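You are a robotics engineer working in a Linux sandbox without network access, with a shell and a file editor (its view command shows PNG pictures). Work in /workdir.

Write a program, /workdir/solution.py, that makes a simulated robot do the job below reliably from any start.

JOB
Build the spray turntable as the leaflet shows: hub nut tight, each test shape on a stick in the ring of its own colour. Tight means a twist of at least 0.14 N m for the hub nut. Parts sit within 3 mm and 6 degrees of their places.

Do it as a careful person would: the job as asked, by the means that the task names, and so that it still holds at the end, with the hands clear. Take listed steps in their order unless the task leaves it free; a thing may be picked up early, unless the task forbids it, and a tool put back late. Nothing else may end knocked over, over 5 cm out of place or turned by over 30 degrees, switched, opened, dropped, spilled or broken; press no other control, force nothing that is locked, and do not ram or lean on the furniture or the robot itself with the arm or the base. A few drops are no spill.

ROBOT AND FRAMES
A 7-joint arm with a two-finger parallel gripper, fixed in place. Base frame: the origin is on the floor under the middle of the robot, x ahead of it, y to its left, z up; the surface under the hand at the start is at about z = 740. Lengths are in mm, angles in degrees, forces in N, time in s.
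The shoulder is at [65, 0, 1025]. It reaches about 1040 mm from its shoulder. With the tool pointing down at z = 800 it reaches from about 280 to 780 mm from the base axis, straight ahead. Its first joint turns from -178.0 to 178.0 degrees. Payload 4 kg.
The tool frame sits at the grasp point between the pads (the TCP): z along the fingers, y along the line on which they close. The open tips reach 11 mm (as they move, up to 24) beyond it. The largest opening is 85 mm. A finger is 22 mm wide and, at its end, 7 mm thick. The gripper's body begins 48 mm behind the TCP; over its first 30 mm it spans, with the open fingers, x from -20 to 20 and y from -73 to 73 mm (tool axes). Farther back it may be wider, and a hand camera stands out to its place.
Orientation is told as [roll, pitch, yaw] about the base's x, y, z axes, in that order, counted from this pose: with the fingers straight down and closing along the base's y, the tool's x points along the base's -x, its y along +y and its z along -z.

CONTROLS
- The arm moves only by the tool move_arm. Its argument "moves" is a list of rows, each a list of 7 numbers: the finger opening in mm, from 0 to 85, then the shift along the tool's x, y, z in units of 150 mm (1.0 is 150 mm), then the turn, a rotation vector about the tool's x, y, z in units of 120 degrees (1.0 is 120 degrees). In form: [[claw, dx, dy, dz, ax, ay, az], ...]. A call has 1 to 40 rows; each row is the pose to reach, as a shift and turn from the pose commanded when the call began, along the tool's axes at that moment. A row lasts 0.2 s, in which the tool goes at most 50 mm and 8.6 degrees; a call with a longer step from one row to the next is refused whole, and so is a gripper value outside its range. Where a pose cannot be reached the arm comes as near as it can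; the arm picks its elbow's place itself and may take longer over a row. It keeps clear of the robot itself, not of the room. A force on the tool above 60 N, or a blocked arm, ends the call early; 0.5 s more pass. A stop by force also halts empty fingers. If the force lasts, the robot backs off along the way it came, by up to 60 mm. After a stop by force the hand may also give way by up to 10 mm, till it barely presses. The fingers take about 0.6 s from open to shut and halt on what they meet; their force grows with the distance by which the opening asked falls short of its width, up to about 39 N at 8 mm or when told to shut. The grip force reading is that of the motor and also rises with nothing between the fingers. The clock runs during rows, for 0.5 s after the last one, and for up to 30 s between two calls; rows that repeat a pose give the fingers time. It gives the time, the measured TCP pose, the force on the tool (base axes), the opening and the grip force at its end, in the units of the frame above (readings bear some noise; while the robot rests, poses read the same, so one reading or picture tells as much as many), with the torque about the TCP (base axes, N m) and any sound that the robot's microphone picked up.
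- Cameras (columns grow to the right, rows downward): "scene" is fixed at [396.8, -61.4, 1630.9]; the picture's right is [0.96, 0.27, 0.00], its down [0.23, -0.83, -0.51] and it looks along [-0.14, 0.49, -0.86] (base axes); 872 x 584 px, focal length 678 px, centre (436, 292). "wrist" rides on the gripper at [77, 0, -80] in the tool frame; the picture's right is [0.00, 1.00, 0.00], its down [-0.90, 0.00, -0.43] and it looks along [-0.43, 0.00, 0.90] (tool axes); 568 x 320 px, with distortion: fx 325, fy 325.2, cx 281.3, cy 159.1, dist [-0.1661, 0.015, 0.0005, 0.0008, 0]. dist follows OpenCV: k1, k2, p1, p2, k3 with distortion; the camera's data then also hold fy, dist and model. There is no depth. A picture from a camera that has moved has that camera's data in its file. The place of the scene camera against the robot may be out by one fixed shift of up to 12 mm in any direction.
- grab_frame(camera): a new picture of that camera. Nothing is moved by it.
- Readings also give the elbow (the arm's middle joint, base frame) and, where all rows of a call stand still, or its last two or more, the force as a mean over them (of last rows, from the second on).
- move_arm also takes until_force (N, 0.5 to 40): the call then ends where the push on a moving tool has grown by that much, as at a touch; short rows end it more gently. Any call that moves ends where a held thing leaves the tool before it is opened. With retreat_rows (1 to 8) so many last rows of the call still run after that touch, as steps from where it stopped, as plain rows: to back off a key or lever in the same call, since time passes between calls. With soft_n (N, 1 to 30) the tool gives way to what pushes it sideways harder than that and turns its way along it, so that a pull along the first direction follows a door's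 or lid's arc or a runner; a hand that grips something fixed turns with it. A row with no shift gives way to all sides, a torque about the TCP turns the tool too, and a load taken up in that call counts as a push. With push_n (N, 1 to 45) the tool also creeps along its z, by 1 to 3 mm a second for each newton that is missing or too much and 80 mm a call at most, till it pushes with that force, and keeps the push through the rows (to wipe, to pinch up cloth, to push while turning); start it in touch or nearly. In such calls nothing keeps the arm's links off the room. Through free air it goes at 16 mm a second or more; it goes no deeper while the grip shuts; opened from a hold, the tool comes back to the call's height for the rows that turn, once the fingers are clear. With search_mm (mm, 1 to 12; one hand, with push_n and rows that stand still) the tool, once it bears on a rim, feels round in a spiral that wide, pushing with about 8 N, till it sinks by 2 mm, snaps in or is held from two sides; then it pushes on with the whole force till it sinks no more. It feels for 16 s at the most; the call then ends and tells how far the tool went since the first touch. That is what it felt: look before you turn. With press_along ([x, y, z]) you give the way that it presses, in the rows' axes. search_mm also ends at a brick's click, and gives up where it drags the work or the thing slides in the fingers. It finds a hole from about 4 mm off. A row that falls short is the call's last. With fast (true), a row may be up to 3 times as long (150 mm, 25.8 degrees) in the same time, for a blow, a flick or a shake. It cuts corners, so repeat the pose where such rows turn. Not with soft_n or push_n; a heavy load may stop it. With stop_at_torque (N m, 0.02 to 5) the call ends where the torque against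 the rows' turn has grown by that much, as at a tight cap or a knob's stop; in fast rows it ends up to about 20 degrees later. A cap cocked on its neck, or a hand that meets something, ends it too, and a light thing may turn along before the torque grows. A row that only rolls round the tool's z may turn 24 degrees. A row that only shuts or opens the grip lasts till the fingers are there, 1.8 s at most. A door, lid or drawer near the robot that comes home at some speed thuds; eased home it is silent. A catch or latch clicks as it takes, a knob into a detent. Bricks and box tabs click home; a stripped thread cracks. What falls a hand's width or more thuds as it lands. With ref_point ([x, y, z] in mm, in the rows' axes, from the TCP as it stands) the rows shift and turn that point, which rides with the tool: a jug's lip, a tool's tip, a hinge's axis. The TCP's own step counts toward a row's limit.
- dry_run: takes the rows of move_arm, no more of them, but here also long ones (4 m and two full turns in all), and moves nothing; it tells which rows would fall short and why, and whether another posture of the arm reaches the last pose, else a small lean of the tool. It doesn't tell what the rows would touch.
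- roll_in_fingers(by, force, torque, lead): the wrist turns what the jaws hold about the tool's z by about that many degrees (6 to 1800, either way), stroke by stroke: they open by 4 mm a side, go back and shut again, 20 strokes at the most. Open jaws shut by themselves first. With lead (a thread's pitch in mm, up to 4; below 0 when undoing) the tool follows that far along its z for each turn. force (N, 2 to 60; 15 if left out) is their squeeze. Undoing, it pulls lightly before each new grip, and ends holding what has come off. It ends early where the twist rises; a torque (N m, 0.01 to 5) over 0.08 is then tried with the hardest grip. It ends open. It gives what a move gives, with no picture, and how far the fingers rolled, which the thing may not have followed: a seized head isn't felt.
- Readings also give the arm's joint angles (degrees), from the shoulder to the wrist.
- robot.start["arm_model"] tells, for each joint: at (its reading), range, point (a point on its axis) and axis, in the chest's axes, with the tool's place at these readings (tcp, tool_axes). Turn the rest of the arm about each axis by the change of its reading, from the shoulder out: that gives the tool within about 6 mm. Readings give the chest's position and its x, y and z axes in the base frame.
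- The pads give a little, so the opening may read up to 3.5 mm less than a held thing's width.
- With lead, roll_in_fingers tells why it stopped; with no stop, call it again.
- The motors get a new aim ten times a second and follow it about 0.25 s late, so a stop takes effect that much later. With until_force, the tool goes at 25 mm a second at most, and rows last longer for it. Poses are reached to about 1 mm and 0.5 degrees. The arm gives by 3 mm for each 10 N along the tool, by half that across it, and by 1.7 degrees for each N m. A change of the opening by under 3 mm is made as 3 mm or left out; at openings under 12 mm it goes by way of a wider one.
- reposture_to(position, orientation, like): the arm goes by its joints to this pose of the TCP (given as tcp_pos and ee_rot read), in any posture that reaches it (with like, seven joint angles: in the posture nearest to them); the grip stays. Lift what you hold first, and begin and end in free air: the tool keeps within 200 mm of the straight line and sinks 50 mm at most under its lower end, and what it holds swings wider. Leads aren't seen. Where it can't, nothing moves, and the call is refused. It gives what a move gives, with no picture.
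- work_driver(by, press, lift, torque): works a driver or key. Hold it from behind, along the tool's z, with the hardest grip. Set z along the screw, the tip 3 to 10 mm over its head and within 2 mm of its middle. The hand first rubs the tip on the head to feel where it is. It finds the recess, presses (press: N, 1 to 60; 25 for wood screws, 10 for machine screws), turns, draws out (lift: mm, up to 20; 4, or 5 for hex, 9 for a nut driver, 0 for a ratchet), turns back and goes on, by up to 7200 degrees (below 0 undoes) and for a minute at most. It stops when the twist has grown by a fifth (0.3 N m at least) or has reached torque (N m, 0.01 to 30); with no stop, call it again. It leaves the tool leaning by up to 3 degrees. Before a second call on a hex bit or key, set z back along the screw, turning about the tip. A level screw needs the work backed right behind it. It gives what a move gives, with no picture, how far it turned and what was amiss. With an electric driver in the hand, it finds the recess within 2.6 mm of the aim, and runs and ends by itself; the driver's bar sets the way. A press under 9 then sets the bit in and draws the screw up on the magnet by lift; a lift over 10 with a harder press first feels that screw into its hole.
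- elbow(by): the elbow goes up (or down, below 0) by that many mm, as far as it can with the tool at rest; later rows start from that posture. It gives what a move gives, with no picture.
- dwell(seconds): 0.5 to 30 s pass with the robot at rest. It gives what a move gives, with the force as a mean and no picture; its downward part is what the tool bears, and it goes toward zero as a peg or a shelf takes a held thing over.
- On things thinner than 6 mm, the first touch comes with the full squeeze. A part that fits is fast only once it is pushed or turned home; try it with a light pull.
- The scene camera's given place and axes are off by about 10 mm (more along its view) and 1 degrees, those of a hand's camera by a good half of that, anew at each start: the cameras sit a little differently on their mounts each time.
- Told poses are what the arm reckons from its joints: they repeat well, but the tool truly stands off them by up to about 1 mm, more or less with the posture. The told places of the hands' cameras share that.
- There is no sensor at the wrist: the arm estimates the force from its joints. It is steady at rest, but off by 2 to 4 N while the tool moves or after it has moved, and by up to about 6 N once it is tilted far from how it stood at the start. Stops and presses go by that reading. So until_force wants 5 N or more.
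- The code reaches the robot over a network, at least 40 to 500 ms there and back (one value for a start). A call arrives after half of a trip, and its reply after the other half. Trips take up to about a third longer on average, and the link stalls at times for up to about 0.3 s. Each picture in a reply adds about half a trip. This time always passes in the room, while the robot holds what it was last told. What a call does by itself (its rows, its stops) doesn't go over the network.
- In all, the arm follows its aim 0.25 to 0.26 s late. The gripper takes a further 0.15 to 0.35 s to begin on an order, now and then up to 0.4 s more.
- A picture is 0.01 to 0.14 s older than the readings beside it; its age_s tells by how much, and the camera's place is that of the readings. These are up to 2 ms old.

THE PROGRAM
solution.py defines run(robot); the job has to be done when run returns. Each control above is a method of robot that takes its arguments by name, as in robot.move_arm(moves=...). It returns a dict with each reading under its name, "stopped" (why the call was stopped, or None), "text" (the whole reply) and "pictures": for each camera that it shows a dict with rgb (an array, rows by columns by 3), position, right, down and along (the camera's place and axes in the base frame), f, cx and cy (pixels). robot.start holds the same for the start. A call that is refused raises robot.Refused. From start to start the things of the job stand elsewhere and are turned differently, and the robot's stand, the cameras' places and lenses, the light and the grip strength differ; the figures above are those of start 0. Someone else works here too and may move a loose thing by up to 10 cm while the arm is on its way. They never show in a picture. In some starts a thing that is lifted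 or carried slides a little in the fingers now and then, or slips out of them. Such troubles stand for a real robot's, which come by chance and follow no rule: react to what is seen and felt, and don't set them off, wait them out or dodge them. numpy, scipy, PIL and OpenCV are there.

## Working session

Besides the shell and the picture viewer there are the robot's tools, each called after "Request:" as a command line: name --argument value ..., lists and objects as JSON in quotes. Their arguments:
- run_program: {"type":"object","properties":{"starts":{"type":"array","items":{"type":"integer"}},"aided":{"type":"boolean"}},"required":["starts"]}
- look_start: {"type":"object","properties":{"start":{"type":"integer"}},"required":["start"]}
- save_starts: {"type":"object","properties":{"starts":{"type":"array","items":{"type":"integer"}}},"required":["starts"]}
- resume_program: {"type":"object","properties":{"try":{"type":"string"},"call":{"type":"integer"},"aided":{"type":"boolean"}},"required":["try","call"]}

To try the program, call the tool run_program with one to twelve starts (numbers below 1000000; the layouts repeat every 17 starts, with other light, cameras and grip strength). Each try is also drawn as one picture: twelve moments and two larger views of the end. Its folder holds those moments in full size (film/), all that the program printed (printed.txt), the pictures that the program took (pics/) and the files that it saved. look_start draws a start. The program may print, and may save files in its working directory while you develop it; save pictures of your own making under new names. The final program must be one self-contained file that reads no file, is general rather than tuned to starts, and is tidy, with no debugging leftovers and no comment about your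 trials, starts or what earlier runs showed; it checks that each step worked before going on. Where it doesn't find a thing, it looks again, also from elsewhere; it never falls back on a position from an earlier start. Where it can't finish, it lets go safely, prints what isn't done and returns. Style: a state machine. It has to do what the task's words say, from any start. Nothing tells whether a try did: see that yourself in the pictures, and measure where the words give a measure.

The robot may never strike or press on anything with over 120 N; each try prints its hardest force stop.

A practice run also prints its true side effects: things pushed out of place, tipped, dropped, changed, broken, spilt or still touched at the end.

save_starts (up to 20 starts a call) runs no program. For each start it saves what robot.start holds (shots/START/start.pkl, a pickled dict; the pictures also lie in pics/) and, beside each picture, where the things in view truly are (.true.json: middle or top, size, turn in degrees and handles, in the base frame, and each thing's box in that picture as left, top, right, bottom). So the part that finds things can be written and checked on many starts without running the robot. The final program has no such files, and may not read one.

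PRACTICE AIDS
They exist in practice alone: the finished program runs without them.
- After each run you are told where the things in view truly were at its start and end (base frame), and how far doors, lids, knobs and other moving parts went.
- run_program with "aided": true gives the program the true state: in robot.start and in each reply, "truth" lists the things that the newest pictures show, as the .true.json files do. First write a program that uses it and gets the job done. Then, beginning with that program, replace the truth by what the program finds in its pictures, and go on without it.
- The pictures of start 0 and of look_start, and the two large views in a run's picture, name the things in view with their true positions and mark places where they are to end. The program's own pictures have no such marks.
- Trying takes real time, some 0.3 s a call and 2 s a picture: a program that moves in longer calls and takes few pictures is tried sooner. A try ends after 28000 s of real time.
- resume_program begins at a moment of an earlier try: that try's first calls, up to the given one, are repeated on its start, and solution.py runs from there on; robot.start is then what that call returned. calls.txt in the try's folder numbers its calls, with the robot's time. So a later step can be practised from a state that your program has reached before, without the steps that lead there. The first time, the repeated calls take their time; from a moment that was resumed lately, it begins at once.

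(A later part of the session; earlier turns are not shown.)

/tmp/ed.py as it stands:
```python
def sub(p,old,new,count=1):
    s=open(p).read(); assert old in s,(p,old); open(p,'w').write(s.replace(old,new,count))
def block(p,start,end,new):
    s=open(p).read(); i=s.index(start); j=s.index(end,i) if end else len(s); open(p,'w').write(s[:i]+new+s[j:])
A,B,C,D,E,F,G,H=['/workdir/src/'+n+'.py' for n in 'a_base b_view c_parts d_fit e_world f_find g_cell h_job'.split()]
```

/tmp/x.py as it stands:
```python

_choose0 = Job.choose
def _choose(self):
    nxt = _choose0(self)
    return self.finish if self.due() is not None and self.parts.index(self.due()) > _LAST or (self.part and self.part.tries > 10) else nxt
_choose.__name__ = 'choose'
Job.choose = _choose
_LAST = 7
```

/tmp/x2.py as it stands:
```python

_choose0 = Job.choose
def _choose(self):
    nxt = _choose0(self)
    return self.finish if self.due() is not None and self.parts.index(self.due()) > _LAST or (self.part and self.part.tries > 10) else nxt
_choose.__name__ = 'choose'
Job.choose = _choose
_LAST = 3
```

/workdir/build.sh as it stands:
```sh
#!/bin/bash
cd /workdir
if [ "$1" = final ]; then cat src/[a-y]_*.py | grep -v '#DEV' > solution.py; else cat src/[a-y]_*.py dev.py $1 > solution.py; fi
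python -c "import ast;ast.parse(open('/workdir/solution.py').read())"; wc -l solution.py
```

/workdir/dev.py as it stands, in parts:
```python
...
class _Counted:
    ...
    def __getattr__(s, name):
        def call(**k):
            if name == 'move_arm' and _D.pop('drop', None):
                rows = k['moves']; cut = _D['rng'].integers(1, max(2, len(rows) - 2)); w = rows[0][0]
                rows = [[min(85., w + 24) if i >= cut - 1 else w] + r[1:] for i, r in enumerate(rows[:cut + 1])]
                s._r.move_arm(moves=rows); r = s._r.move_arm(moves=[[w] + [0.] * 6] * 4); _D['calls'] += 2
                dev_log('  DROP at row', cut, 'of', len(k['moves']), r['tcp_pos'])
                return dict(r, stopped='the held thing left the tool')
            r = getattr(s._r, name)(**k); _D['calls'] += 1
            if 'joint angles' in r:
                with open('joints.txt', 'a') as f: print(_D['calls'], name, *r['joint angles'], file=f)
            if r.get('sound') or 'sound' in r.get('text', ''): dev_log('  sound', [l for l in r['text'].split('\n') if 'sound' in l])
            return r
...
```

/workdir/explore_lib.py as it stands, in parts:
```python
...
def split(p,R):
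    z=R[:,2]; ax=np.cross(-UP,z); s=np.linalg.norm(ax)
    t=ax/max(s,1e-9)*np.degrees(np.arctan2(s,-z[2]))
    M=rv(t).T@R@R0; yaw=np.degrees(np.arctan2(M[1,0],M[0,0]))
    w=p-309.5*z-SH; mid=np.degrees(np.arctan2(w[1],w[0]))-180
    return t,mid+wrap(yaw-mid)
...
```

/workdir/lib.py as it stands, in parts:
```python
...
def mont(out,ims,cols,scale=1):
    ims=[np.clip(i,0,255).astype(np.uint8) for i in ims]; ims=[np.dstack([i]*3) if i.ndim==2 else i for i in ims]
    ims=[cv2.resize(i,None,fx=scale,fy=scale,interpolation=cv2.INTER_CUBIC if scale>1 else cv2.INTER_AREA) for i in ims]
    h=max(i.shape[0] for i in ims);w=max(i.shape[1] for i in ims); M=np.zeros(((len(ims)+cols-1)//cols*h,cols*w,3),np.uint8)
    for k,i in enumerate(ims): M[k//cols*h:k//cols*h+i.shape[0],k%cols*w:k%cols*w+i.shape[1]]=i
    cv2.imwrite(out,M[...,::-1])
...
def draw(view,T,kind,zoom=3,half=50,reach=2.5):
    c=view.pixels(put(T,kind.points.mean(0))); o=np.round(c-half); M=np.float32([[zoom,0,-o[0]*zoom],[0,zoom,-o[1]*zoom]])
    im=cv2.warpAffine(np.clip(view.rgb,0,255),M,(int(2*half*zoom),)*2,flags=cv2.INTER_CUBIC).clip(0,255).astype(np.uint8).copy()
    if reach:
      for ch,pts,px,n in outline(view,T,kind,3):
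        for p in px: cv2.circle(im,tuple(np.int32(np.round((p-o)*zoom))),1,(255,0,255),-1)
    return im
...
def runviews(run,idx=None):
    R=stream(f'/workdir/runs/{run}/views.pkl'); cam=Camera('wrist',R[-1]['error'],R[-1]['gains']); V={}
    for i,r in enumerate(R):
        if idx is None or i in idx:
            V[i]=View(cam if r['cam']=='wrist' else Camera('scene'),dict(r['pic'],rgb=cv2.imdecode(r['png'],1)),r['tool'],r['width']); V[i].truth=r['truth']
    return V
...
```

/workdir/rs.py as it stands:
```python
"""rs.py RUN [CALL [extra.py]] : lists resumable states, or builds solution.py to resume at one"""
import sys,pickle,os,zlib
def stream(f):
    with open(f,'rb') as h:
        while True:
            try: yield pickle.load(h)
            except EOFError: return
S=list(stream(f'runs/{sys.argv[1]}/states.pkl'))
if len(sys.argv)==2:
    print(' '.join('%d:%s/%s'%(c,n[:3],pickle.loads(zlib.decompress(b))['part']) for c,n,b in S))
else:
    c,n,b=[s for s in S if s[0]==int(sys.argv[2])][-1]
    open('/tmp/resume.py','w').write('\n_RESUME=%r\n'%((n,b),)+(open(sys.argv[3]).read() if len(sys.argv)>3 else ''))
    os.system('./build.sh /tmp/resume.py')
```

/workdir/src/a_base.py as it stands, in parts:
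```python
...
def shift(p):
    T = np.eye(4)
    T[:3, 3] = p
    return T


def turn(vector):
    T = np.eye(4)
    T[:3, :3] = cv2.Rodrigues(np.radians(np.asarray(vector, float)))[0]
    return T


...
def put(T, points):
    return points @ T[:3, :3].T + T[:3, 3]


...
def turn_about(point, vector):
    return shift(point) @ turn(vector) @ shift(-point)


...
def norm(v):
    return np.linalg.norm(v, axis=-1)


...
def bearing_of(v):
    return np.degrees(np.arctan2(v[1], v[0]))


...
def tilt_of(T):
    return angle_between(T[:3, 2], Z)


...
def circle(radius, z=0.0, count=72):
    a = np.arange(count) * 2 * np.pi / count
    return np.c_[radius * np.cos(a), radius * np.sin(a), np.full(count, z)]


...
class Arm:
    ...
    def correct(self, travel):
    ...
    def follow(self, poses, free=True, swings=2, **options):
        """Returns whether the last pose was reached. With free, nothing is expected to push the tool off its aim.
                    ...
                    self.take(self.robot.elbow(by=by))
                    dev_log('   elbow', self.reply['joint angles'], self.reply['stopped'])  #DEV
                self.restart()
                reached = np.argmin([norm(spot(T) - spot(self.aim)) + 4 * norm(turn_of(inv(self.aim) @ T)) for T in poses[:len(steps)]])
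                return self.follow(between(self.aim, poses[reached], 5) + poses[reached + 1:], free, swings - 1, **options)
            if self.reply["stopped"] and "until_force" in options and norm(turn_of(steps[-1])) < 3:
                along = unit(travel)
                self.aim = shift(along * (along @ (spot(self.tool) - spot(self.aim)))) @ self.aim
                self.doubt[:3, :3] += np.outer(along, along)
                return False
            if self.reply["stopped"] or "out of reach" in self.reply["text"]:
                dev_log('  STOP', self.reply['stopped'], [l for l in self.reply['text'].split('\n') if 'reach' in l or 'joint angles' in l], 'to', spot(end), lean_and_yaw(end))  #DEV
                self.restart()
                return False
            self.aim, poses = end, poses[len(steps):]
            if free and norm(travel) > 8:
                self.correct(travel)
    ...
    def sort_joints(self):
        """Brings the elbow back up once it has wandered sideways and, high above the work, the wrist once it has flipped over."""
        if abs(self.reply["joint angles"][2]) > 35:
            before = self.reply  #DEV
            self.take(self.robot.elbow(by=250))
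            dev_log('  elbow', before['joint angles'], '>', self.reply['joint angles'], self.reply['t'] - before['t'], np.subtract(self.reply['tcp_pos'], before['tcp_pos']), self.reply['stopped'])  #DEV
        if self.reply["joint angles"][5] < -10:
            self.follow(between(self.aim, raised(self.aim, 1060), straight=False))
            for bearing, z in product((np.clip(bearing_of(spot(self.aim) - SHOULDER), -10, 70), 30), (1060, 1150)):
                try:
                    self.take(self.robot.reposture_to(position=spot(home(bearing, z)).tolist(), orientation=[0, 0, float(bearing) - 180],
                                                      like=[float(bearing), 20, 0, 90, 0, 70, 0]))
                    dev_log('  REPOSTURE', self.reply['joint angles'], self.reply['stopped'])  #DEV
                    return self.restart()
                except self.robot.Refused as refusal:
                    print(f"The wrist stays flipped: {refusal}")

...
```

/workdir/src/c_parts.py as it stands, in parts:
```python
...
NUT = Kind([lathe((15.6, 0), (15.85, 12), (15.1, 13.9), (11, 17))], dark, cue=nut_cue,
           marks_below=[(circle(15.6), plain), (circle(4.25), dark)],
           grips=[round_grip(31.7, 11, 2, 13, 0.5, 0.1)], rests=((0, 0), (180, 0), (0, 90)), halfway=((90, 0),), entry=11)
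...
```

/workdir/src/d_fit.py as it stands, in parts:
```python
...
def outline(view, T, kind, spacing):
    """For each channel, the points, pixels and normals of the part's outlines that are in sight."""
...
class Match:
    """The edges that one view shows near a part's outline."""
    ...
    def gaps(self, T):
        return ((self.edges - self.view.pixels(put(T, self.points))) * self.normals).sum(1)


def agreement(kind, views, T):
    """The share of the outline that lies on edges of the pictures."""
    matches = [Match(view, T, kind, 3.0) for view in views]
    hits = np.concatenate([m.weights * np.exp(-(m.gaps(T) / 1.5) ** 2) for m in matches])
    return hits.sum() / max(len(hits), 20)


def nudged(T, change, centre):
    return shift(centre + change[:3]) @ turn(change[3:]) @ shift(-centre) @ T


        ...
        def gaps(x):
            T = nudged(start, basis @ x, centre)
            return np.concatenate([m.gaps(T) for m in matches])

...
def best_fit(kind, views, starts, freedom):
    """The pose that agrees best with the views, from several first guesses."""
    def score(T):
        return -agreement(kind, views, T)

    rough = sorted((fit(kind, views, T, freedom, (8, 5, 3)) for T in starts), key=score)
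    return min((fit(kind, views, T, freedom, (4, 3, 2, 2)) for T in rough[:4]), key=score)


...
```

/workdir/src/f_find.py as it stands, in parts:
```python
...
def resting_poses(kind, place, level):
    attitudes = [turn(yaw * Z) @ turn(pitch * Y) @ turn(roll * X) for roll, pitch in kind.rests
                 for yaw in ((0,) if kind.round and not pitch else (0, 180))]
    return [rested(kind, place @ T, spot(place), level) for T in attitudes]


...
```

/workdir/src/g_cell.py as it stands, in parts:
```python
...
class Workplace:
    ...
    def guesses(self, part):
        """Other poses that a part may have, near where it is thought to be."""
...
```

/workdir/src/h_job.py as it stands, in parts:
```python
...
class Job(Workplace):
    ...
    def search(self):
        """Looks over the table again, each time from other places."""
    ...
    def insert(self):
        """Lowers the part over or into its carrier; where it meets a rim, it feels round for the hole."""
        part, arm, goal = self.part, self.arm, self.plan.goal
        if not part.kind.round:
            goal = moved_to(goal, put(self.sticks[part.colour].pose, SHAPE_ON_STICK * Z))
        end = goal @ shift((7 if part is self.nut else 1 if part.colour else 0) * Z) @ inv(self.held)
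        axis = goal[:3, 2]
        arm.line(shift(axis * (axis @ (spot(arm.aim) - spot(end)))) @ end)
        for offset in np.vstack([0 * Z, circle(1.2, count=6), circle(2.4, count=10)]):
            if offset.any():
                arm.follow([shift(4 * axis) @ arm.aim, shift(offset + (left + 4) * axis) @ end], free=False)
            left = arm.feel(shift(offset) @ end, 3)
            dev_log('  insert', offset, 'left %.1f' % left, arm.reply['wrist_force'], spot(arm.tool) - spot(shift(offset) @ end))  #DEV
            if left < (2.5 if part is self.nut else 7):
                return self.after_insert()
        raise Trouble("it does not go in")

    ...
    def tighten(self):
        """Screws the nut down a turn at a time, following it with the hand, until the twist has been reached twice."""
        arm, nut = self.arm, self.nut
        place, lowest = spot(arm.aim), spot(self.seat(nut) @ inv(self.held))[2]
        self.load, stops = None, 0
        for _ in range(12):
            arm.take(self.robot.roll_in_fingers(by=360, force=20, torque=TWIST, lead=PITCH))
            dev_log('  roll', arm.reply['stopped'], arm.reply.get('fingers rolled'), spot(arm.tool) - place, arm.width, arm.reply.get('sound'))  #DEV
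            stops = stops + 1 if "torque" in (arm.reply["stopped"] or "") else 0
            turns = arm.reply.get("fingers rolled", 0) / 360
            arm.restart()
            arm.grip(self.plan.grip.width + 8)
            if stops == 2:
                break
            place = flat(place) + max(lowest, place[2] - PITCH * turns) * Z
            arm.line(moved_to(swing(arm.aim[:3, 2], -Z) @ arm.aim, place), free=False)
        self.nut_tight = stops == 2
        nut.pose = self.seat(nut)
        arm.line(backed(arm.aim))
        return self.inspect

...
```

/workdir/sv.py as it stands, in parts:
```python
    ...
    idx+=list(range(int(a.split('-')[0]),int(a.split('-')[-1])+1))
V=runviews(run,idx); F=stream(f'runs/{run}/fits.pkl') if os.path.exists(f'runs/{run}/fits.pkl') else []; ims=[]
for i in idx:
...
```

```bash
cd /workdir; cut -c1-200 runs/041_start11/log.txt | grep -v "elbow\|carrier\|hand sag" | head -70; sed 's/_LAST = 7/_LAST = 3/' /tmp/x.py > /tmp/x2.py; python rs.py 036_start6 134 /tmp/x2.py
```

```text
[903] CHOOSE stick for the green ring  (view 0)
[903] EXAMINE stick for the green ring  (view 0)
  measure stick for the green ring [634.4 173.8 751.5] tilt 90.0 yaw -113.1 0.75 0.75 0.72 err [ 0.4 -0.2 -0.5] tilt 90 yaw 50.0
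[918] PLAN_STEP stick for the green ring  (view 3)
[918] MAKE_ROOM stick for the green ring  (view 3)
[918] CHOOSE stick for the green ring  (view 3)
[918] EXAMINE red shape  (view 3)
  measure red shape [651.5 200.8 762.8] tilt 1.5 yaw 32.5 0.93 0.95 0.95 err [-0.5 -0.2 -0.2] tilt 0 yaw 32.0
[937] PLAN_STEP red shape  (view 6)
  plan stage [392.8 479.5 746. ] tilt 0 w 34 lean 10 > 10 hold [0.9 0.  5.4]
[937] PICK red shape  (view 6)
  measure red shape [651.5 200.7 762.7] tilt 1.0 yaw 32.6 0.92 0.95 0.95 0.88 err [-0.5 -0.3 -0.3] tilt 0 yaw 32.0
  width 32.4
[952] CARRY red shape  (view 7)
[959] SET_DOWN red shape  (view 8)
[968] CHOOSE red shape  (view 8)
[968] EXAMINE stick for the green ring  (view 8)
  measure stick for the green ring [634.1 173.9 751.9] tilt 89.8 yaw 46.5 0.78 0.77 0.81 err [ 0.1 -0.1 -0.1] tilt 90 yaw 50.0
[987] PLAN_STEP stick for the green ring  (view 11)
  plan stage [482.7 209.5 746. ] tilt 0 w 12 lean 30 > 60 hold [-3.2 -0.   5.5]
[987] PICK stick for the green ring  (view 11)
  measure stick for the green ring [634.  173.7 751.8] tilt 89.5 yaw 41.3 0.78 0.74 0.80 0.78 err [ 0.  -0.3 -0.2] tilt 90 yaw 50.0
  width 12.0
[1005] CARRY stick for the green ring  (view 12)
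[1016] SET_DOWN stick for the green ring  (view 13)
[1024] CHOOSE stick for the green ring  (view 13)
[1024] EXAMINE stick for the green ring  (view 13)
  measure stick for the green ring [487.3 212.4 785.4] tilt 0.1 yaw 105.0 0.79 0.84 0.81 err [0.3 0.4 0.4] tilt 0 yaw 142.0
[1046] PLAN_STEP stick for the green ring  (view 16)
  plan seat w 12 lean 0 > 3 hold [ 0.  0. -0.]
[1046] PICK stick for the green ring  (view 16)
  measure stick for the green ring [487.2 212.4 785.4] tilt 0.1 yaw 104.9 0.77 0.83 0.80 0.79 err [0.2 0.4 0.4] tilt 0 yaw 142.0
  width 12.0
[1059] CARRY stick for the green ring  (view 17)
[1063] INSERT stick for the green ring  (view 18)
  insert [0. 0. 0.] left 6.8 [0.4, 0.8, 1.5] [1.7 1.4 6.8]
[1068] TURN_PLATTER stick for the green ring  (view 18)
[1070] SETTLE stick for the green ring  (view 18)
[1072] RELEASE stick for the green ring  (view 18)
[1079] INSPECT stick for the green ring  (view 18)
  measure platter [507.6 349.5 793.2] tilt 1.7 yaw -87.8 0.94 0.94 0.92 err [-0.4 -0.5  0.2] tilt 2 yaw -88.0
  measure stick for the green ring [545.6 312.3 818.5] tilt 13.7 yaw -88.7 0.43 0.18 0.16 err [25.6  8.3 22.5] tilt 90 yaw 94.0
  seat stick for the green ring False [0.  1.2 8.6] [  1.4  -3.5 147.2]
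[1098] SEARCH stick for the green ring  (view 21)
  stock cam [-9.5  2.3 -3.2  0.3 -0.2 -1.1] foot [507.7 349.3 745.7] leaflet [108.  218.3  -5.7] missing []
[1179] CHOOSE stick for the green ring  (view 33)
[1179] EXAMINE stick for the green ring  (view 33)
  measure stick for the green ring [520.5 304.4 796.6] tilt 90.3 yaw -174.6 0.85 0.79 0.63 err [0.5 0.4 0.6] tilt 90 yaw 94.0
[1230] PLAN_STEP stick for the green ring  (view 36)
  plan stage [505.8 177.8 752.6] tilt 91 w 12 lean 4 > 4 hold [-0.4 -0.   5.4]
[1230] PICK stick for the green ring  (view 36)
  measure stick for the green ring [519.9 304.2 796.4] tilt 90.5 yaw 125.9 0.82 0.76 0.67 0.78 err [-0.1  0.2  0.4] tilt 90 yaw 94.0
  width 0.0
TROUBLE the fingers did not get hold of it
[1244] RECOVER stick for the green ring  (view 37)
[1247] SEARCH stick for the green ring  (view 37)
  stock cam [-9.5  2.3 -3.2  0.3 -0.2 -1.1] foot [507.9 349.5 745.7] leaflet [108.4 218.3  -5.7] missing []
[1327] CHOOSE stick for the green ring  (view 49)
[1327] EXAMINE stick for the green ring  (view 49)
  measure stick for the green ring [519.1 312.6 795.8] tilt 91.6 yaw 85.4 0.84 0.77 0.74 err [ 0.1 -0.4 -0.2] tilt 91 yaw 79.0
[1378] PLAN_STEP stick for the green ring  (view 52)
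  plan stage [521.7 207.2 753.2] tilt 91 w 12 lean 4 > 4 hold [ 0.4 -0.   5.2]
[1378] PICK stick for the green ring  (view 52)
  measure stick for the green ring [519.2 312.6 795.8] tilt 91.4 yaw 84.7 0.84 0.77 0.74 0.87 err [ 0.2 -0.4 -0.2] tilt 91 yaw 79.0
  width 11.6
[1397] CARRY stick for the green ring  (view 53)
[1400] SET_DOWN stick for the green ring  (view 54)
[1408] CHOOSE stick for the green ring  (view 54)
[1408] EXAMINE stick for the green ring  (view 54)
  measure stick for the green ring [482.2 208.1 751.8] tilt 90.6 yaw -58.3 0.92 0.73 0.73 err [ 0.2  0.1 -0.2] tilt 90 yaw 87.0
1901 solution.py
```

Request:
resume_program --try "036_start6" --call 134 --aided true

```text
start 6: the program ran to its end; ended at 1345 s after 275 calls; force stops 0; side effects: none; picture: runs/042_start6/film.png
truly, at the start (base frame, mm): thrust bearing middle [218.0, 524.0, 752.0], turned -57.0 degrees; platter middle [193.0, 876.0, 764.0], turned 58.0 degrees; washer middle [103.0, 647.0, 755.0], turned -45.0 degrees; holding stick middle [548.0, 495.0, 785.0], turned -45.0 degrees; test shape middle [614.0, 245.0, 763.0], turned 87.0 degrees; holding stick middle [587.0, 456.0, 785.0], turned -45.0 degrees; test shape middle [595.0, 369.0, 763.0], turned 18.0 degrees; holding stick middle [626.0, 418.0, 785.0], turned -45.0 degrees; test shape middle [773.0, 345.0, 757.0], turned -149.0 degrees; holding stick middle [665.0, 379.0, 785.0], turned -45.0 degrees; test shape middle [492.0, 485.0, 763.0], turned 133.0 degrees; hub nut middle [177.0, 657.0, 754.0], turned 5.0 degrees; turntable foot middle [359.0, 571.0, 786.0], turned -45.0 degrees; turntable board middle [352.0, 564.0, 750.0], turned -45.0 degrees
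truly, at the end (base frame, mm): platter middle [359.0, 571.0, 793.0], turned 18.0 degrees; washer middle [360.0, 572.0, 814.0], turned 54.0 degrees; holding stick middle [548.0, 495.0, 785.0], turned -45.0 degrees; test shape middle [614.0, 245.0, 763.0], turned 87.0 degrees; holding stick middle [587.0, 456.0, 785.0], turned -45.0 degrees; test shape middle [595.0, 369.0, 763.0], turned 18.0 degrees; holding stick middle [626.0, 418.0, 785.0], turned -45.0 degrees; test shape middle [492.0, 485.0, 763.0], turned 133.0 degrees; hub nut middle [359.0, 571.0, 824.0], turned 144.0 degrees; turntable board middle [352.0, 564.0, 750.0], turned -45.0 degrees; turntable leaflet middle [640.0, 756.0, 873.0], turned -41.0 degrees
truly, parts that move: brown carton right top flap turns from 90 (shut) to 0 (open) degrees: -0 at the start, -0 to -0 on the way, -0 at the end; brown carton right bottom flap turns from 90 (shut) to 0 (open) degrees: -0 at the start, -0 to -0 on the way, -0 at the end; brown carton right wall turns from 90 (shut) to 0 (open) degrees: 2 at the start, 2 to 2 on the way, 2 at the end
Not done: stick for the green ring, stick for the blue ring, stick for the red ring, stick for the yellow ring, green shape, blue shape, red shape, yellow shape
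```

```bash
cd /workdir; cut -c1-200 runs/042_start6/log.txt | grep -v "elbow\|carrier\|hand sag" | head -70
```

```text
[359] SEARCH hub nut  (view 0)
  stock cam [-0.8  5.4 -0.8  0.3  0.1 -0.2] foot [359.3 570.9 746.8] leaflet [113.9 247.7  -6.8] missing []
[431] CHOOSE hub nut  (view 12)
[431] EXAMINE hub nut  (view 12)
  measure hub nut [862.5 295.4 747.7] tilt 99.3 yaw -108.7 0.04 0.08 0.23 err [ 604.5 -310.6   -6.3] tilt 180 yaw 109.0
[480] SEARCH hub nut  (view 15)
  stock cam [-0.8  5.4 -0.8  0.3  0.1 -0.2] foot [359.2 570.9 746.8] leaflet [113.8 247.6  -6.8] missing []
[555] CHOOSE hub nut  (view 27)
[555] EXAMINE hub nut  (view 27)
  measure hub nut [258.3 605.8 755.2] tilt 178.4 yaw 162.0 0.63 0.62 0.51 err [ 0.3 -0.2  1.2] tilt 180 yaw 109.0
[601] PLAN_STEP hub nut  (view 30)
  plan stage [348.4 419.1 763. ] tilt 180 w 31.7 lean 15 > 15 hold [1.6 0.  6.1]
[601] PICK hub nut  (view 30)
  measure hub nut [258.3 605.9 755.2] tilt 178.5 yaw 162.1 0.61 0.61 0.53 0.55 err [ 0.3 -0.1  1.2] tilt 180 yaw 109.0
  width 31.6
[618] CARRY hub nut  (view 31)
[623] SET_DOWN hub nut  (view 32)
[633] CHOOSE hub nut  (view 32)
[633] EXAMINE hub nut  (view 32)
  measure hub nut [348.6 418.6 759.4] tilt 1.5 yaw -158.5 0.93 0.91 0.86 err [-0.4 -0.4  5.4] tilt 180 yaw 34.0
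[652] PLAN_STEP hub nut  (view 35)
  plan seat w 31.7 lean 0 > 0 hold [-0. -0. -0.]
[652] PICK hub nut  (view 35)
  measure hub nut [348.6 418.6 759.4] tilt 0.6 yaw -158.7 0.93 0.91 0.87 0.93 err [-0.4 -0.4  5.4] tilt 180 yaw 34.0
  width 31.9
[668] CARRY hub nut  (view 36)
[672] INSERT hub nut  (view 37)
  insert [0. 0. 0.] left 7.1 [-0.6, 0.2, -0.2] [0.1 0.2 7.1]
  insert [1.2 0.  0. ] left 7.1 [-0.9, 0.5, 0.2] [0.1 0.5 7.1]
  insert [0.6 1.  0. ] left 7.1 [-2.2, 0.5, 0.1] [0.2 1.1 7.1]
  insert [-0.6  1.   0. ] left 7.0 [-1.3, 0.1, 0.4] [0.6 1.5 7. ]
  insert [-1.2  0.   0. ] left 7.1 [-0.4, 0.5, 0.0] [1.7 2.  7.1]
  insert [-0.6 -1.   0. ] left 7.0 [-1.5, 0.4, 0.2] [2.2 2.9 7. ]
  insert [ 0.6 -1.   0. ] left 6.7 [-1.2, -1.1, -0.8] [2.6 3.6 6.7]
  insert [2.4 0.  0. ] left 6.9 [-2.2, -0.3, 0.7] [2.6 4.7 6.9]
  insert [1.9 1.4 0. ] left 0.0 [-2.5, -1.1, 9.0] [3.3 6.6 6.5]
[720] TIGHTEN hub nut  (view 37)
  roll the grip shut on nothing 170.0 [ 0.8 -0.5  3.4] 0.0 None
  roll the jaws are shut, and hold nothing 0.0 [ 0.1 -0.1  0.7] 0.0 None
  roll the jaws are shut, and hold nothing 0.0 [-0.1 -0.1 -0.1] 0.0 None
  roll the jaws are shut, and hold nothing 0.0 [ 0.2  0.5 -0. ] 0.0 None
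  roll the jaws are shut, and hold nothing 0.0 [-0.7 -0.1  0.1] 0.0 None
  roll the jaws are shut, and hold nothing 0.0 [ 0.5 -0.3  0.1] 0.0 None
  roll the jaws are shut, and hold nothing 0.0 [-0.3 -0.  -0. ] 0.0 None
  roll the jaws are shut, and hold nothing 0.0 [-0.3  0.1 -0. ] 0.0 None
  roll the jaws are shut, and hold nothing 0.0 [-0.3  0.2 -0. ] 0.0 None
  roll the jaws are shut, and hold nothing 0.0 [ 0.4 -0.2 -0.1] 0.0 None
  roll the jaws are shut, and hold nothing 0.0 [-0.7  0.1 -0. ] 0.0 None
  roll the jaws are shut, and hold nothing 0.0 [ 0.3 -0.1 -0.1] 0.0 None
[817] INSPECT hub nut  (view 37)
  measure platter [359.2 571.  793.9] tilt 2.1 yaw 16.7 0.91 0.93 0.90 err [0.2 0.  0.9] tilt 2 yaw 17.0
  measure hub nut [359.2 571.6 815.5] tilt 23.8 yaw -4.6 0.81 0.56 0.57 err [11.2 49.6 11.5] tilt 91 yaw 2.0
  seat hub nut False [-0.   0.6 -9.8] [-17.1  16.5  -2. ]
[838] CHOOSE hub nut  (view 40)
[838] EXAMINE hub nut  (view 40)
  measure hub nut [360.5 573.7 836.1] tilt 5.1 yaw 0.8 0.09 0.02 0.09 err [12.5 51.7 32.1] tilt 91 yaw 2.0
[858] SEARCH hub nut  (view 43)
  stock cam [-0.8  5.4 -0.8  0.3  0.1 -0.2] foot [359.2 571.1 746.8] leaflet [113.9 247.7  -6.8] missing []
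[936] CHOOSE hub nut  (view 55)
[936] EXAMINE hub nut  (view 55)
  measure hub nut [348.5 521.7 805.2] tilt 90.8 yaw -4.6 0.64 0.80 0.86 err [ 0.5 -0.3  1.2] tilt 91 yaw 2.0
[989] PLAN_STEP hub nut  (view 58)
  plan stage [348.4 418.9 746. ] tilt 0 w 31.7 lean 29 > 65 hold [-3.5 -0.6  4.2]
[989] PICK hub nut  (view 58)
  measure hub nut [348.4 521.9 804.8] tilt 90.2 yaw 2.2 0.63 0.74 0.86 0.87 err [ 0.4 -0.1  0.8] tilt 91 yaw 2.0
  width 31.1
[1008] CARRY hub nut  (view 59)
[1018] SET_DOWN hub nut  (view 60)
[1028] CHOOSE hub nut  (view 60)
[1028] EXAMINE hub nut  (view 60)
```

```bash
cd /workdir; python - <<'E'
import glob,re,collections
out=collections.defaultdict(list)
for f in sorted(glob.glob('runs/0[234]*/log.txt')):
    if int(f[5:8])<27: continue
    L=open(f).read().split('\n')
    for i,l in enumerate(L):
        m=re.match(r'\[\d+\] INSERT (.*?)  \(',l)
        if m:
            j=i+1; ins=[]
            while L[j].startswith('  '):
                if 'insert' in L[j]: ins.append(float(re.search(r'left ([-\d.]+)',L[j]).group(1)))
                j+=1
            s=next((x for x in L[j:j+25] if x.startswith('  seat '+m.group(1))),'')
            kind='stick' if 'stick' in m.group(1) else 'shape' if 'shape' in m.group(1) else m.group(1)
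            out[kind].append((tuple(ins),'True' in s,f[5:-8]))
for k,v in out.items():
    print(k,len(v),'clean',sum(a==(0.0,) and b for a,b,c in v),'clean but not seated',sum(a==(0.0,) and not b for a,b,c in v)); print('   ',[(a,b,c) for a,b,c in v if a!=(0.0,)])
E
cut -c1-200 runs/042_start6/log.txt | grep -v "elbow\|carrier\|hand sag" | sed -n 70,110p
```

```text
thrust bearing 19 clean 18 clean but not seated 0
    [((47.9, 49.4, 49.5, 48.6, 0.0), True, '030_start4')]
platter 23 clean 22 clean but not seated 0
    [((37.7, 37.8, 36.8, 0.0), True, '036_start4')]
hub nut 22 clean 18 clean but not seated 2
    [((6.0, 0.0), True, '030_start3'), ((7.1, 7.1, 7.1, 7.0, 7.1, 7.0, 6.7, 6.9, 0.0), False, '042_start6')]
stick 49 clean 47 clean but not seated 1
    [((6.8,), False, '041_start11')]
shape 30 clean 26 clean but not seated 3
    [((17.3, 17.4, 9.2, 0.0), False, '031_start7')]
washer 21 clean 20 clean but not seated 0
    [((9.9, 10.5, 11.0, 10.2, 9.5, 0.0), True, '039_start0')]
[1028] EXAMINE hub nut  (view 60)
  measure hub nut [348.  419.9 755.7] tilt 1.0 yaw 123.7 0.94 0.97 0.79 err [ 0.  -0.1  1.7] tilt 0 yaw 116.0
[1055] PLAN_STEP hub nut  (view 63)
  plan seat w 31.7 lean 0 > 0 hold [-0.   0.   2.3]
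[1055] PICK hub nut  (view 63)
  measure hub nut [348.1 419.8 755.7] tilt 0.7 yaw 123.5 0.94 0.95 0.79 0.91 err [ 0.1 -0.2  1.7] tilt 0 yaw 116.0
  width 31.6
[1071] CARRY hub nut  (view 64)
[1074] INSERT hub nut  (view 65)
  insert [0. 0. 0.] left 0.0 [-1.8, 1.2, -1.0] [-0.2  0.1 -0.7]
[1078] TIGHTEN hub nut  (view 65)
  roll None 360.0 [-0.1  0.2 -1.9] 47.6 None
  roll None 360.0 [-0.2  0.2 -0.9] 47.6 None
  roll None 360.0 [-0.2  0.3 -0.6] 47.3 None
  roll None 360.0 [0.2 0.2 0.2] 47.3 None
  roll None 360.0 [-0.1 -0.2 -1.3] 47.3 None
  roll the twist at the wrist rose to the torque asked for 350.0 [ 0.2  0.5 -0.1] 47.6 None
  roll the twist at the wrist rose to the torque asked for 2.0 [-0.4 -0.3  0.2] 47.9 None
[1319] INSPECT hub nut  (view 65)
  measure platter [359.3 570.8 793.9] tilt 2.1 yaw 17.9 0.99 0.97 0.97 err [ 0.3 -0.2  0.9] tilt 2 yaw 18.0
  measure hub nut [359.2 570.9 824.8] tilt 2.2 yaw -1.1 0.92 0.90 0.92 err [ 0.2 -0.1  0.8] tilt 0 yaw 144.0
  seat hub nut True [-0.1  0.1 -0.4] [ 1.5 -1.6 -1.1]
[1340] CHOOSE hub nut  (view 68)
[1340] FINISH stick for the green ring  (view 68)
real 1188 s
```

```bash
cd /workdir; cat > /tmp/t.py <<'E'
import sys; sys.path.insert(0,'/workdir')
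from lib import *
V=list(runviews('042_start6',[32,33,34]).values()); ims=[]
for Tt in (shift((349,419,754.5))@turn(180*X)@shift(-NUT.middle), shift((349,419,759))@shift(-NUT.middle)):
    T=best_fit(NUT,V,[Tt],(8,8,8,10,10,10)); ims+=[draw(v,T,NUT,3,45) for v in V]
    print(put(T,NUT.middle),tilt_of(T),[agreement(NUT,[v],T) for v in V])
mont('v/a.png',ims,3)
E
python /tmp/t.py
```

```text
[348.62 418.55 755.34] 178.8363446433039 [np.float64(0.8600435621332198), np.float64(0.9133243213011445), np.float64(0.9014616323445106)]
[348.59 418.61 759.44] 1.9437916732538851 [np.float64(0.9313013896279673), np.float64(0.9110609614177808), np.float64(0.8593114469759808)]
```

View /workdir/v/a.png

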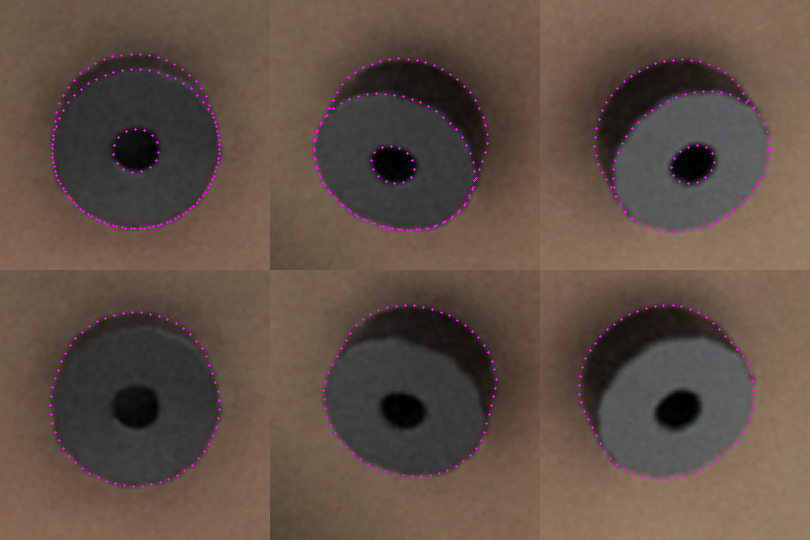

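```bash
cd /workdir; python - <<'E'
exec(open('/tmp/ed.py').read())
block(D,"def agreement(kind","def nudged(",'''def agreement(kind, views, T, bonus=0.0):
    """The share of the outline that lies on edges of the pictures, with a bonus for the length of the outline."""
    matches = [Match(view, T, kind, 3.0) for view in views]
    hits = np.concatenate([m.weights * np.exp(-(m.gaps(T) / 1.5) ** 2) for m in matches])
    return hits.sum() / max(len(hits), 20) + bonus * np.log(max(len(hits), 20))


''')
sub(D,"        return -agreement(kind, views, T)\n","        return -agreement(kind, views, T, 0.14 * bool(kind.marks_below))\n")
sub(D,'''    """The pose that agrees best with the views, from several first guesses."""''','''    """The pose that agrees best with the views, from several first guesses; marks on an underside speak for it being up."""''')
sub(H,'''                arm.follow([shift(4 * axis) @ arm.aim, shift(offset + (left + 4) * axis) @ end], free=False)
''','''                arm.follow([shift(4 * axis) @ arm.aim, shift(offset + (left + 4) * axis) @ end], free=False)
                arm.correct(0 * Z)
''')
sub(H,"if left < (2.5 if part is self.nut else 7):","if left < min(7, 0.25 * part.kind.entry):")
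sub(A,"self.doubt[:3, :3] += np.outer(along, along)","self.doubt[:3, :3] += np.outer(along, along) + 0.05 * np.eye(3)")
sub(H,'''            if stops == 2:
                break
''','''            if stops == 2 or lost:
                break
''')
sub(H,'''            turns = arm.reply.get("fingers rolled", 0) / 360
''','''            turns, lost = arm.reply.get("fingers rolled", 0) / 360, arm.width < 20
''')
E
cat > /tmp/t.py <<'E'
import sys; sys.path.insert(0,'/workdir')
from tsearch import *
for run in sorted(glob.glob('runs/03[16]_start*'))+['runs/042_start6']:
    run=run[5:]
    try: F=[f for f in stream(f'runs/{run}/fits.pkl') if f[1]=='hub nut' and f[0]=='measure' and len(f[2])==3]
    except Exception: continue
    n=0
    for f in F:
        V=list(runviews(run,f[2]).values()); t=[t for t in V[-1].truth or [] if t['name']=='hub nut']
        if not t or norm(put(f[3],NUT.middle)-t[0]['centre'])>20 or t[0]['centre'][2]>815: continue
        place=shift(put(f[3],NUT.middle))@turn(bearing_of(f[3][:2,2])*Z)
        T=best_fit(NUT,V,[f[3],f[3]@turn_about(8.5*Z,180*X)]+resting_poses(NUT,place,743 if t[0]['centre'][2]<775 else 789),(8,8,8,10,10,10))
        O=fit(NUT,V,T@turn_about(8.5*Z,180*X),(8,8,8,10,10,10))
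        print(run,f[2][0],put(T,NUT.middle)-t[0]['centre'],'%.0f/%d'%(tilt_of(T),t[0]['tilt']),'%.2f margin %.2f'%(agreement(NUT,V,T),agreement(NUT,V,T,.14)-agreement(NUT,V,O,.14)),flush=True)
        n+=1
        if n>2: break
E
OMP_NUM_THREADS=1 timeout 550 python /tmp/t.py
```

```text
031_start1 39 [-0.6  0.3  1.2] 2/0 0.89 margin 0.07
031_start10 39 [0.5 0.5 0.4] 1/0 0.92 margin 0.10
031_start13 23 [ 0.5  0.3 -0.2] 1/0 0.88 margin 0.08
031_start13 44 [ 0.8 -0.2 -0.1] 2/0 0.87 margin 0.06
031_start14 39 [0.  1.  0.2] 0/0 0.90 margin 0.09
031_start2 39 [ 0.5 -0.8 -0.8] 25/23 0.87 margin 0.14
031_start6 39 [ 0.7 -0.2  1.3] 0/0 0.95 margin 0.08
031_start7 44 [-0.3  0.3  0.8] 1/0 0.92 margin 0.11
031_start8 39 [-0.5  0.7  0.5] 15/15 0.89 margin 0.12
031_start8 44 [0.3 0.1 0.4] 1/0 0.90 margin 0.08
031_start8 49 [-0.5  0.  -0.4] 87/87 0.86 margin 0.25
036_start11 55 [-0.3  0.1  0.3] 1/0 0.92 margin 0.08
036_start11 60 [-0.  -0.2  0.8] 1/0 0.94 margin 0.12
036_start12 51 [ 0.1 -0.1  0.7] 1/0 0.92 margin 0.09
036_start3 66 [ 0.4 -0.1  0.6] 1/0 0.87 margin 0.07
036_start3 71 [0.4 0.  0.8] 1/0 0.94 margin 0.08
036_start4 55 [0.7 0.2 0.5] 0/0 0.90 margin 0.10
036_start5 39 [-1.4  0.4  1.3] 2/0 0.84 margin 0.05
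036_start5 44 [-1.1 -0.   1.3] 1/0 0.91 margin 0.09
036_start5 60 [-0.8  0.3  1.4] 2/0 0.81 margin 0.03
036_start6 39 [ 0.6 -0.2  1.6] 0/0 0.94 margin 0.08
036_start6 70 [ 0.4 -0.1  1.4] 178/180 0.58 margin 0.22
036_start6 112 [ 0.5 -0.1  1. ] 178/180 0.57 margin 0.22
036_start9 55 [ 0.5 -0.2  0.7] 1/0 0.79 margin 0.01
042_start6 27 [ 0.3 -0.2  1.2] 178/180 0.59 margin 0.23
042_start6 32 [-0.4 -0.4  1.3] 179/180 0.89 margin 0.09
042_start6 55 [ 0.5 -0.3  1.2] 91/91 0.79 margin 0.22
```

```bash
cd /workdir; python - <<'E'
exec(open('/tmp/ed.py').read())
sub(C,"marks_below=[(circle(15.6), plain), (circle(4.25), dark)],","marks_below=[(circle(15.6), plain)] + 3 * [(circle(4.25), dark)],")
sub(D,"0.14 * bool(","0.12 * bool(")
E
sed -i 's/,\.14)/,.12)/g' /tmp/t.py; OMP_NUM_THREADS=1 timeout 550 python /tmp/t.py | awk '{printf "%s %s %s | ", $(NF-3),$(NF-2),$NF}'; python rs.py 036_start3 793 /tmp/x.py; sed 's/_LAST = 7/_LAST = 9/' /tmp/x.py > /tmp/x2.py; python rs.py 036_start3 793 /tmp/x2.py
```

```text
2/0 0.89 0.18 | 1/0 0.92 0.22 | 1/0 0.88 0.20 | 2/0 0.87 0.18 | 0/0 0.90 0.20 | 25/23 0.87 0.24 | 0/0 0.95 0.21 | 1/0 0.92 0.23 | 15/15 0.89 0.23 | 1/0 0.90 0.20 | 87/87 0.86 0.33 | 1/0 0.92 0.20 | 1/0 0.94 0.24 | 1/0 0.92 0.21 | 1/0 0.87 0.19 | 1/0 0.94 0.21 | 0/0 0.90 0.23 | 2/0 0.84 0.17 | 1/0 0.91 0.21 | 2/0 0.81 0.14 | 0/0 0.94 0.20 | 178/180 0.64 0.29 | 178/180 0.64 0.30 | 1/0 0.79 0.12 | 178/180 0.65 0.30 | 179/180 0.90 0.11 | 91/91 0.81 0.35 | 1902 solution.py
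1902 solution.py
```

Request:
resume_program --try "036_start3" --call 793 --aided true

```text
start 3: the program ran to its end; ended at 2692 s after 158 calls; force stops 0; side effects: none; picture: runs/043_start3/film.png
truly, at the start (base frame, mm): thrust bearing middle [177.0, 499.0, 752.0], turned -136.0 degrees; platter middle [225.0, 690.0, 764.0], turned -137.0 degrees; washer middle [67.0, 612.0, 755.0], turned -45.0 degrees; holding stick middle [513.0, 460.0, 785.0], turned -45.0 degrees; test shape middle [427.0, 305.0, 763.0], turned -121.0 degrees; holding stick middle [552.0, 421.0, 785.0], turned -45.0 degrees; test shape middle [590.0, 195.0, 757.0], turned -16.0 degrees; holding stick middle [591.0, 382.0, 785.0], turned -45.0 degrees; test shape middle [612.0, 457.0, 763.0], turned -57.0 degrees; holding stick middle [630.0, 343.0, 785.0], turned -45.0 degrees; test shape middle [334.0, 359.0, 763.0], turned -117.0 degrees; hub nut middle [60.0, 774.0, 754.0], turned -84.0 degrees
truly, at the end (base frame, mm): platter middle [324.0, 536.0, 793.0], turned -49.0 degrees; washer middle [324.0, 536.0, 814.0], turned 176.0 degrees; holding stick middle [385.0, 532.0, 820.0], turned 26.0 degrees; test shape middle [427.0, 305.0, 763.0], turned -121.0 degrees; holding stick middle [328.0, 598.0, 817.0], turned -14.0 degrees; test shape middle [590.0, 195.0, 757.0], turned -16.0 degrees; holding stick middle [262.0, 541.0, 815.0], turned -47.0 degrees; test shape middle [383.0, 532.0, 864.0], turned 86.0 degrees; holding stick middle [319.0, 474.0, 818.0], turned -21.0 degrees; test shape middle [326.0, 598.0, 862.0], turned 176.0 degrees; hub nut middle [324.0, 536.0, 824.0], turned -139.0 degrees; turntable foot middle [324.0, 536.0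, 786.0], turned -45.0 degrees; turntable board middle [317.0, 529.0, 750.0], turned -45.0 degrees; turntable leaflet middle [528.0, 813.0, 873.0], turned -56.0 degrees
Not done: red shape, yellow shape
```

```bash
cd /workdir; cut -c1-170 runs/043_start3/log.txt | grep -v "elbow\|carrier\|hand sag\|CHOOSE\|CARRY\|PLAN_STEP\|width" | head -90
```

```text
[2276] EXAMINE blue shape  (view 0)
  measure stick for the blue ring [327.9 597.8 817.5] tilt 2.3 yaw -48.9 0.85 0.82 0.81 err [-0.1 -0.2  0.5] tilt 2 yaw -13.0
  measure blue shape [370.2 552.5 807.3] tilt 1.5 yaw -121.5 0.95 0.88 0.90 err [ 0.2 -0.5 -0.7] tilt 2 yaw -121.0
[2313] MAKE_ROOM blue shape  (view 6)
[2313] EXAMINE green shape  (view 6)
  measure green shape [383.5 532.  864.1] tilt 3.4 yaw 86.3 0.58 0.82 0.95 err [0.5 0.  0.1] tilt 4 yaw 87.0
  plan stage [150.9 546.2 746. ] tilt 0 w 68 lean 3 > 0 hold [-0. -0. -0.]
[2363] PICK green shape  (view 9)
  measure green shape [383.3 531.9 864.2] tilt 4.1 yaw 86.4 0.55 0.83 0.92 0.85 err [ 0.3 -0.1  0.2] tilt 4 yaw 87.0
[2387] SET_DOWN green shape  (view 11)
[2395] EXAMINE blue shape  (view 11)
  measure blue shape [370.  552.1 807.1] tilt 2.4 yaw -120.8 0.73 0.83 0.94 err [-0.  -0.9 -0.9] tilt 2 yaw -121.0
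  plan stage [193.3 645.2 746. ] tilt 0 w 65.7362388938687 lean 2 > 0 hold [-0.1 -0.   2.7]
[2412] PICK blue shape  (view 14)
  measure blue shape [370.  552.1 807.1] tilt 2.3 yaw -121.0 0.75 0.81 0.93 0.93 err [-0.  -0.9 -0.9] tilt 2 yaw -121.0
[2436] SET_DOWN blue shape  (view 16)
[2444] EXAMINE green shape  (view 16)
  measure stick for the green ring [385.3 532.7 820. ] tilt 2.0 yaw -48.9 0.87 0.83 0.83 err [ 0.3 -0.3  0. ] tilt 2 yaw 24.0
  measure green shape [151.3 546.3 762.8] tilt 1.2 yaw 168.7 0.68 0.76 0.94 err [ 0.3  0.3 -0.2] tilt 0 yaw 168.0
  plan seat w 34 lean 0 > 2 hold [0.  0.  5.4]
[2477] PICK green shape  (view 22)
  measure green shape [151.  546.3 762.6] tilt 0.6 yaw 168.6 0.66 0.77 0.94 0.76 err [ 0.   0.3 -0.4] tilt 0 yaw 168.0
[2495] INSERT green shape  (view 24)
  insert [0. 0. 0.] left 0.0 [-0.3, 1.8, 0.6] [-0.7  0.2  0.3]
[2499] BALANCE green shape  (view 24)
[2501] RELEASE green shape  (view 24)
[2507] INSPECT green shape  (view 24)
  measure platter [324.6 535.8 793.4] tilt 2.1 yaw -48.9 0.98 0.99 0.97 err [ 0.6 -0.2  0.4] tilt 2 yaw -49.0
  measure green shape [382.  521.6 863.7] tilt 11.3 yaw 85.7 0.71 0.94 0.92 err [ 1.   0.6 -0.3] tilt 12 yaw 86.0
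  seat green shape False [-1.9 -9.9 -0.2] [  1.4 -11.1  -0.7]
[2526] EXAMINE green shape  (view 27)
  measure green shape [381.9 521.8 864. ] tilt 10.7 yaw 85.1 0.58 0.74 0.96 err [0.9 0.8 0. ] tilt 12 yaw 86.0
  plan seat w 34 lean 6 > 5 hold [-0.  0.  0.]
[2551] PICK green shape  (view 30)
  measure green shape [381.8 521.9 864. ] tilt 10.6 yaw 85.3 0.57 0.76 0.95 0.66 err [0.8 0.9 0. ] tilt 12 yaw 86.0
[2569] STRAIGHTEN green shape  (view 31)
[2576] BALANCE green shape  (view 31)
[2577] RELEASE green shape  (view 31)
[2584] INSPECT green shape  (view 31)
  measure platter [324.6 535.9 793.3] tilt 2.2 yaw -49.2 0.97 0.99 0.98 err [ 0.6 -0.1  0.3] tilt 2 yaw -49.0
  measure green shape [383.5 531.7 864. ] tilt 0.4 yaw 86.4 0.67 0.94 0.84 err [ 0.5 -0.3 -0. ] tilt 2 yaw 86.0
  seat green shape True [-0.2  0.2  0. ] [ 2.5 -0.1  0.6]
[2602] EXAMINE blue shape  (view 34)
  measure stick for the blue ring [328.3 597.7 817.6] tilt 2.2 yaw -49.2 0.88 0.82 0.82 err [ 0.3 -0.3  0.6] tilt 2 yaw -14.0
  measure blue shape [193.  645.4 763. ] tilt 1.0 yaw -112.3 0.85 0.96 0.94 err [-0.  -0.6 -0. ] tilt 0 yaw -112.0
  plan seat w 34 lean 0 > 2 hold [ 0. -0.  0.]
[2637] PICK blue shape  (view 40)
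  measure blue shape [192.9 645.3 762.9] tilt 1.1 yaw -112.2 0.85 0.96 0.94 0.81 err [-0.1 -0.7 -0.1] tilt 0 yaw -112.0
[2654] INSERT blue shape  (view 42)
  insert [0. 0. 0.] left 0.0 [-1.5, 2.5, 2.5] [-0.4 -0.3 -0. ]
[2658] BALANCE blue shape  (view 42)
[2660] RELEASE blue shape  (view 42)
[2666] INSPECT blue shape  (view 42)
  measure platter [324.5 535.9 793.1] tilt 2.3 yaw -49.4 0.97 0.97 0.98 err [ 0.5 -0.1  0.1] tilt 2 yaw -49.0
  measure blue shape [326.6 598.5 861.3] tilt 2.8 yaw 175.9 0.79 0.98 0.92 err [ 0.6  0.5 -0.7] tilt 2 yaw 176.0
  seat blue shape True [0.2 0.3 0.2] [ 1.7 -0.3  0.2]
  measure green shape [383.3 532.  864. ] tilt 0.9 yaw 86.4 0.66 0.69 0.90 err [ 0.3  0.  -0. ] tilt 2 yaw 86.0
  seat green shape True [-0.2  0.3  0.1] [1.5 0.1 0.7]
[2687] FINISH red shape  (view 45)
real 1757 s
```

```bash
cd /workdir; rm -rf /tmp/src_043; cp -r src /tmp/src_043; rm -rf runs/*/pics; ./build.sh; df -h /workdir | tail -1; cat > summ.py <<'E'
"""summ.py PREFIX : one short account per run"""
import glob,re,sys,collections
for d in sorted(glob.glob(f'/workdir/runs/{sys.argv[1]}*'),key=lambda d:int(d.split('start')[1])):
    try: L=open(d+'/log.txt').read().split('\n')
    except Exception: continue
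    s=int(d.split('start')[1]); t=[l for l in L if l.startswith('[')][-1].split(']')[0][1:]
    P=open(d+'/printed.txt').read().strip().split('\n')
    ex=collections.Counter(re.match(r'\[\d+\] PICK (.*?)  \(',l).group(1).replace('stick for the ','s-').replace(' ring','') for l in L if re.match(r'\[\d+\] PICK',l))
    st=collections.Counter(l.split()[1] for l in L if l.startswith('[') and l.split()[1] in('SEARCH','NUDGE','UNCOVER','MAKE_ROOM','RECOVER'))
    print(f'{s}({s%17}) t={t}',P[-1][:60],'| picks',{k:v for k,v in ex.items() if v>1},dict(st),'slips',sum('left the tool' in l for l in L),'body',sum('BODY' in l for l in L),'rep',sum('REPOSTURE' in l for l in L),'stop',sum('STOP' in l for l in L),L[-2])
    for k,v in collections.Counter(P[:-1]).items(): print('     ',v,k[:140])
    i=max([i for i,l in enumerate(L) if 'REVIEW' in l],default=None)
    if i:
        print('      final:',' ; '.join('%.1f mm %.1f deg'%tuple(sum(float(x)**2 for x in g.split())**.5 for g in re.findall(r'\[(.*?)\]',l)) for l in L[i:] if l.startswith('  seat')), '| true tilts',[int(re.search(r'tilt (\d+) yaw [-\d.]+$',l).group(1)) for l in L[i:] if 'measure' in l and 'shape' in l and 'err' in l])
E
```

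```text
1892 solution.py
/dev/vda        252G  4.5G   77G   6% /
```

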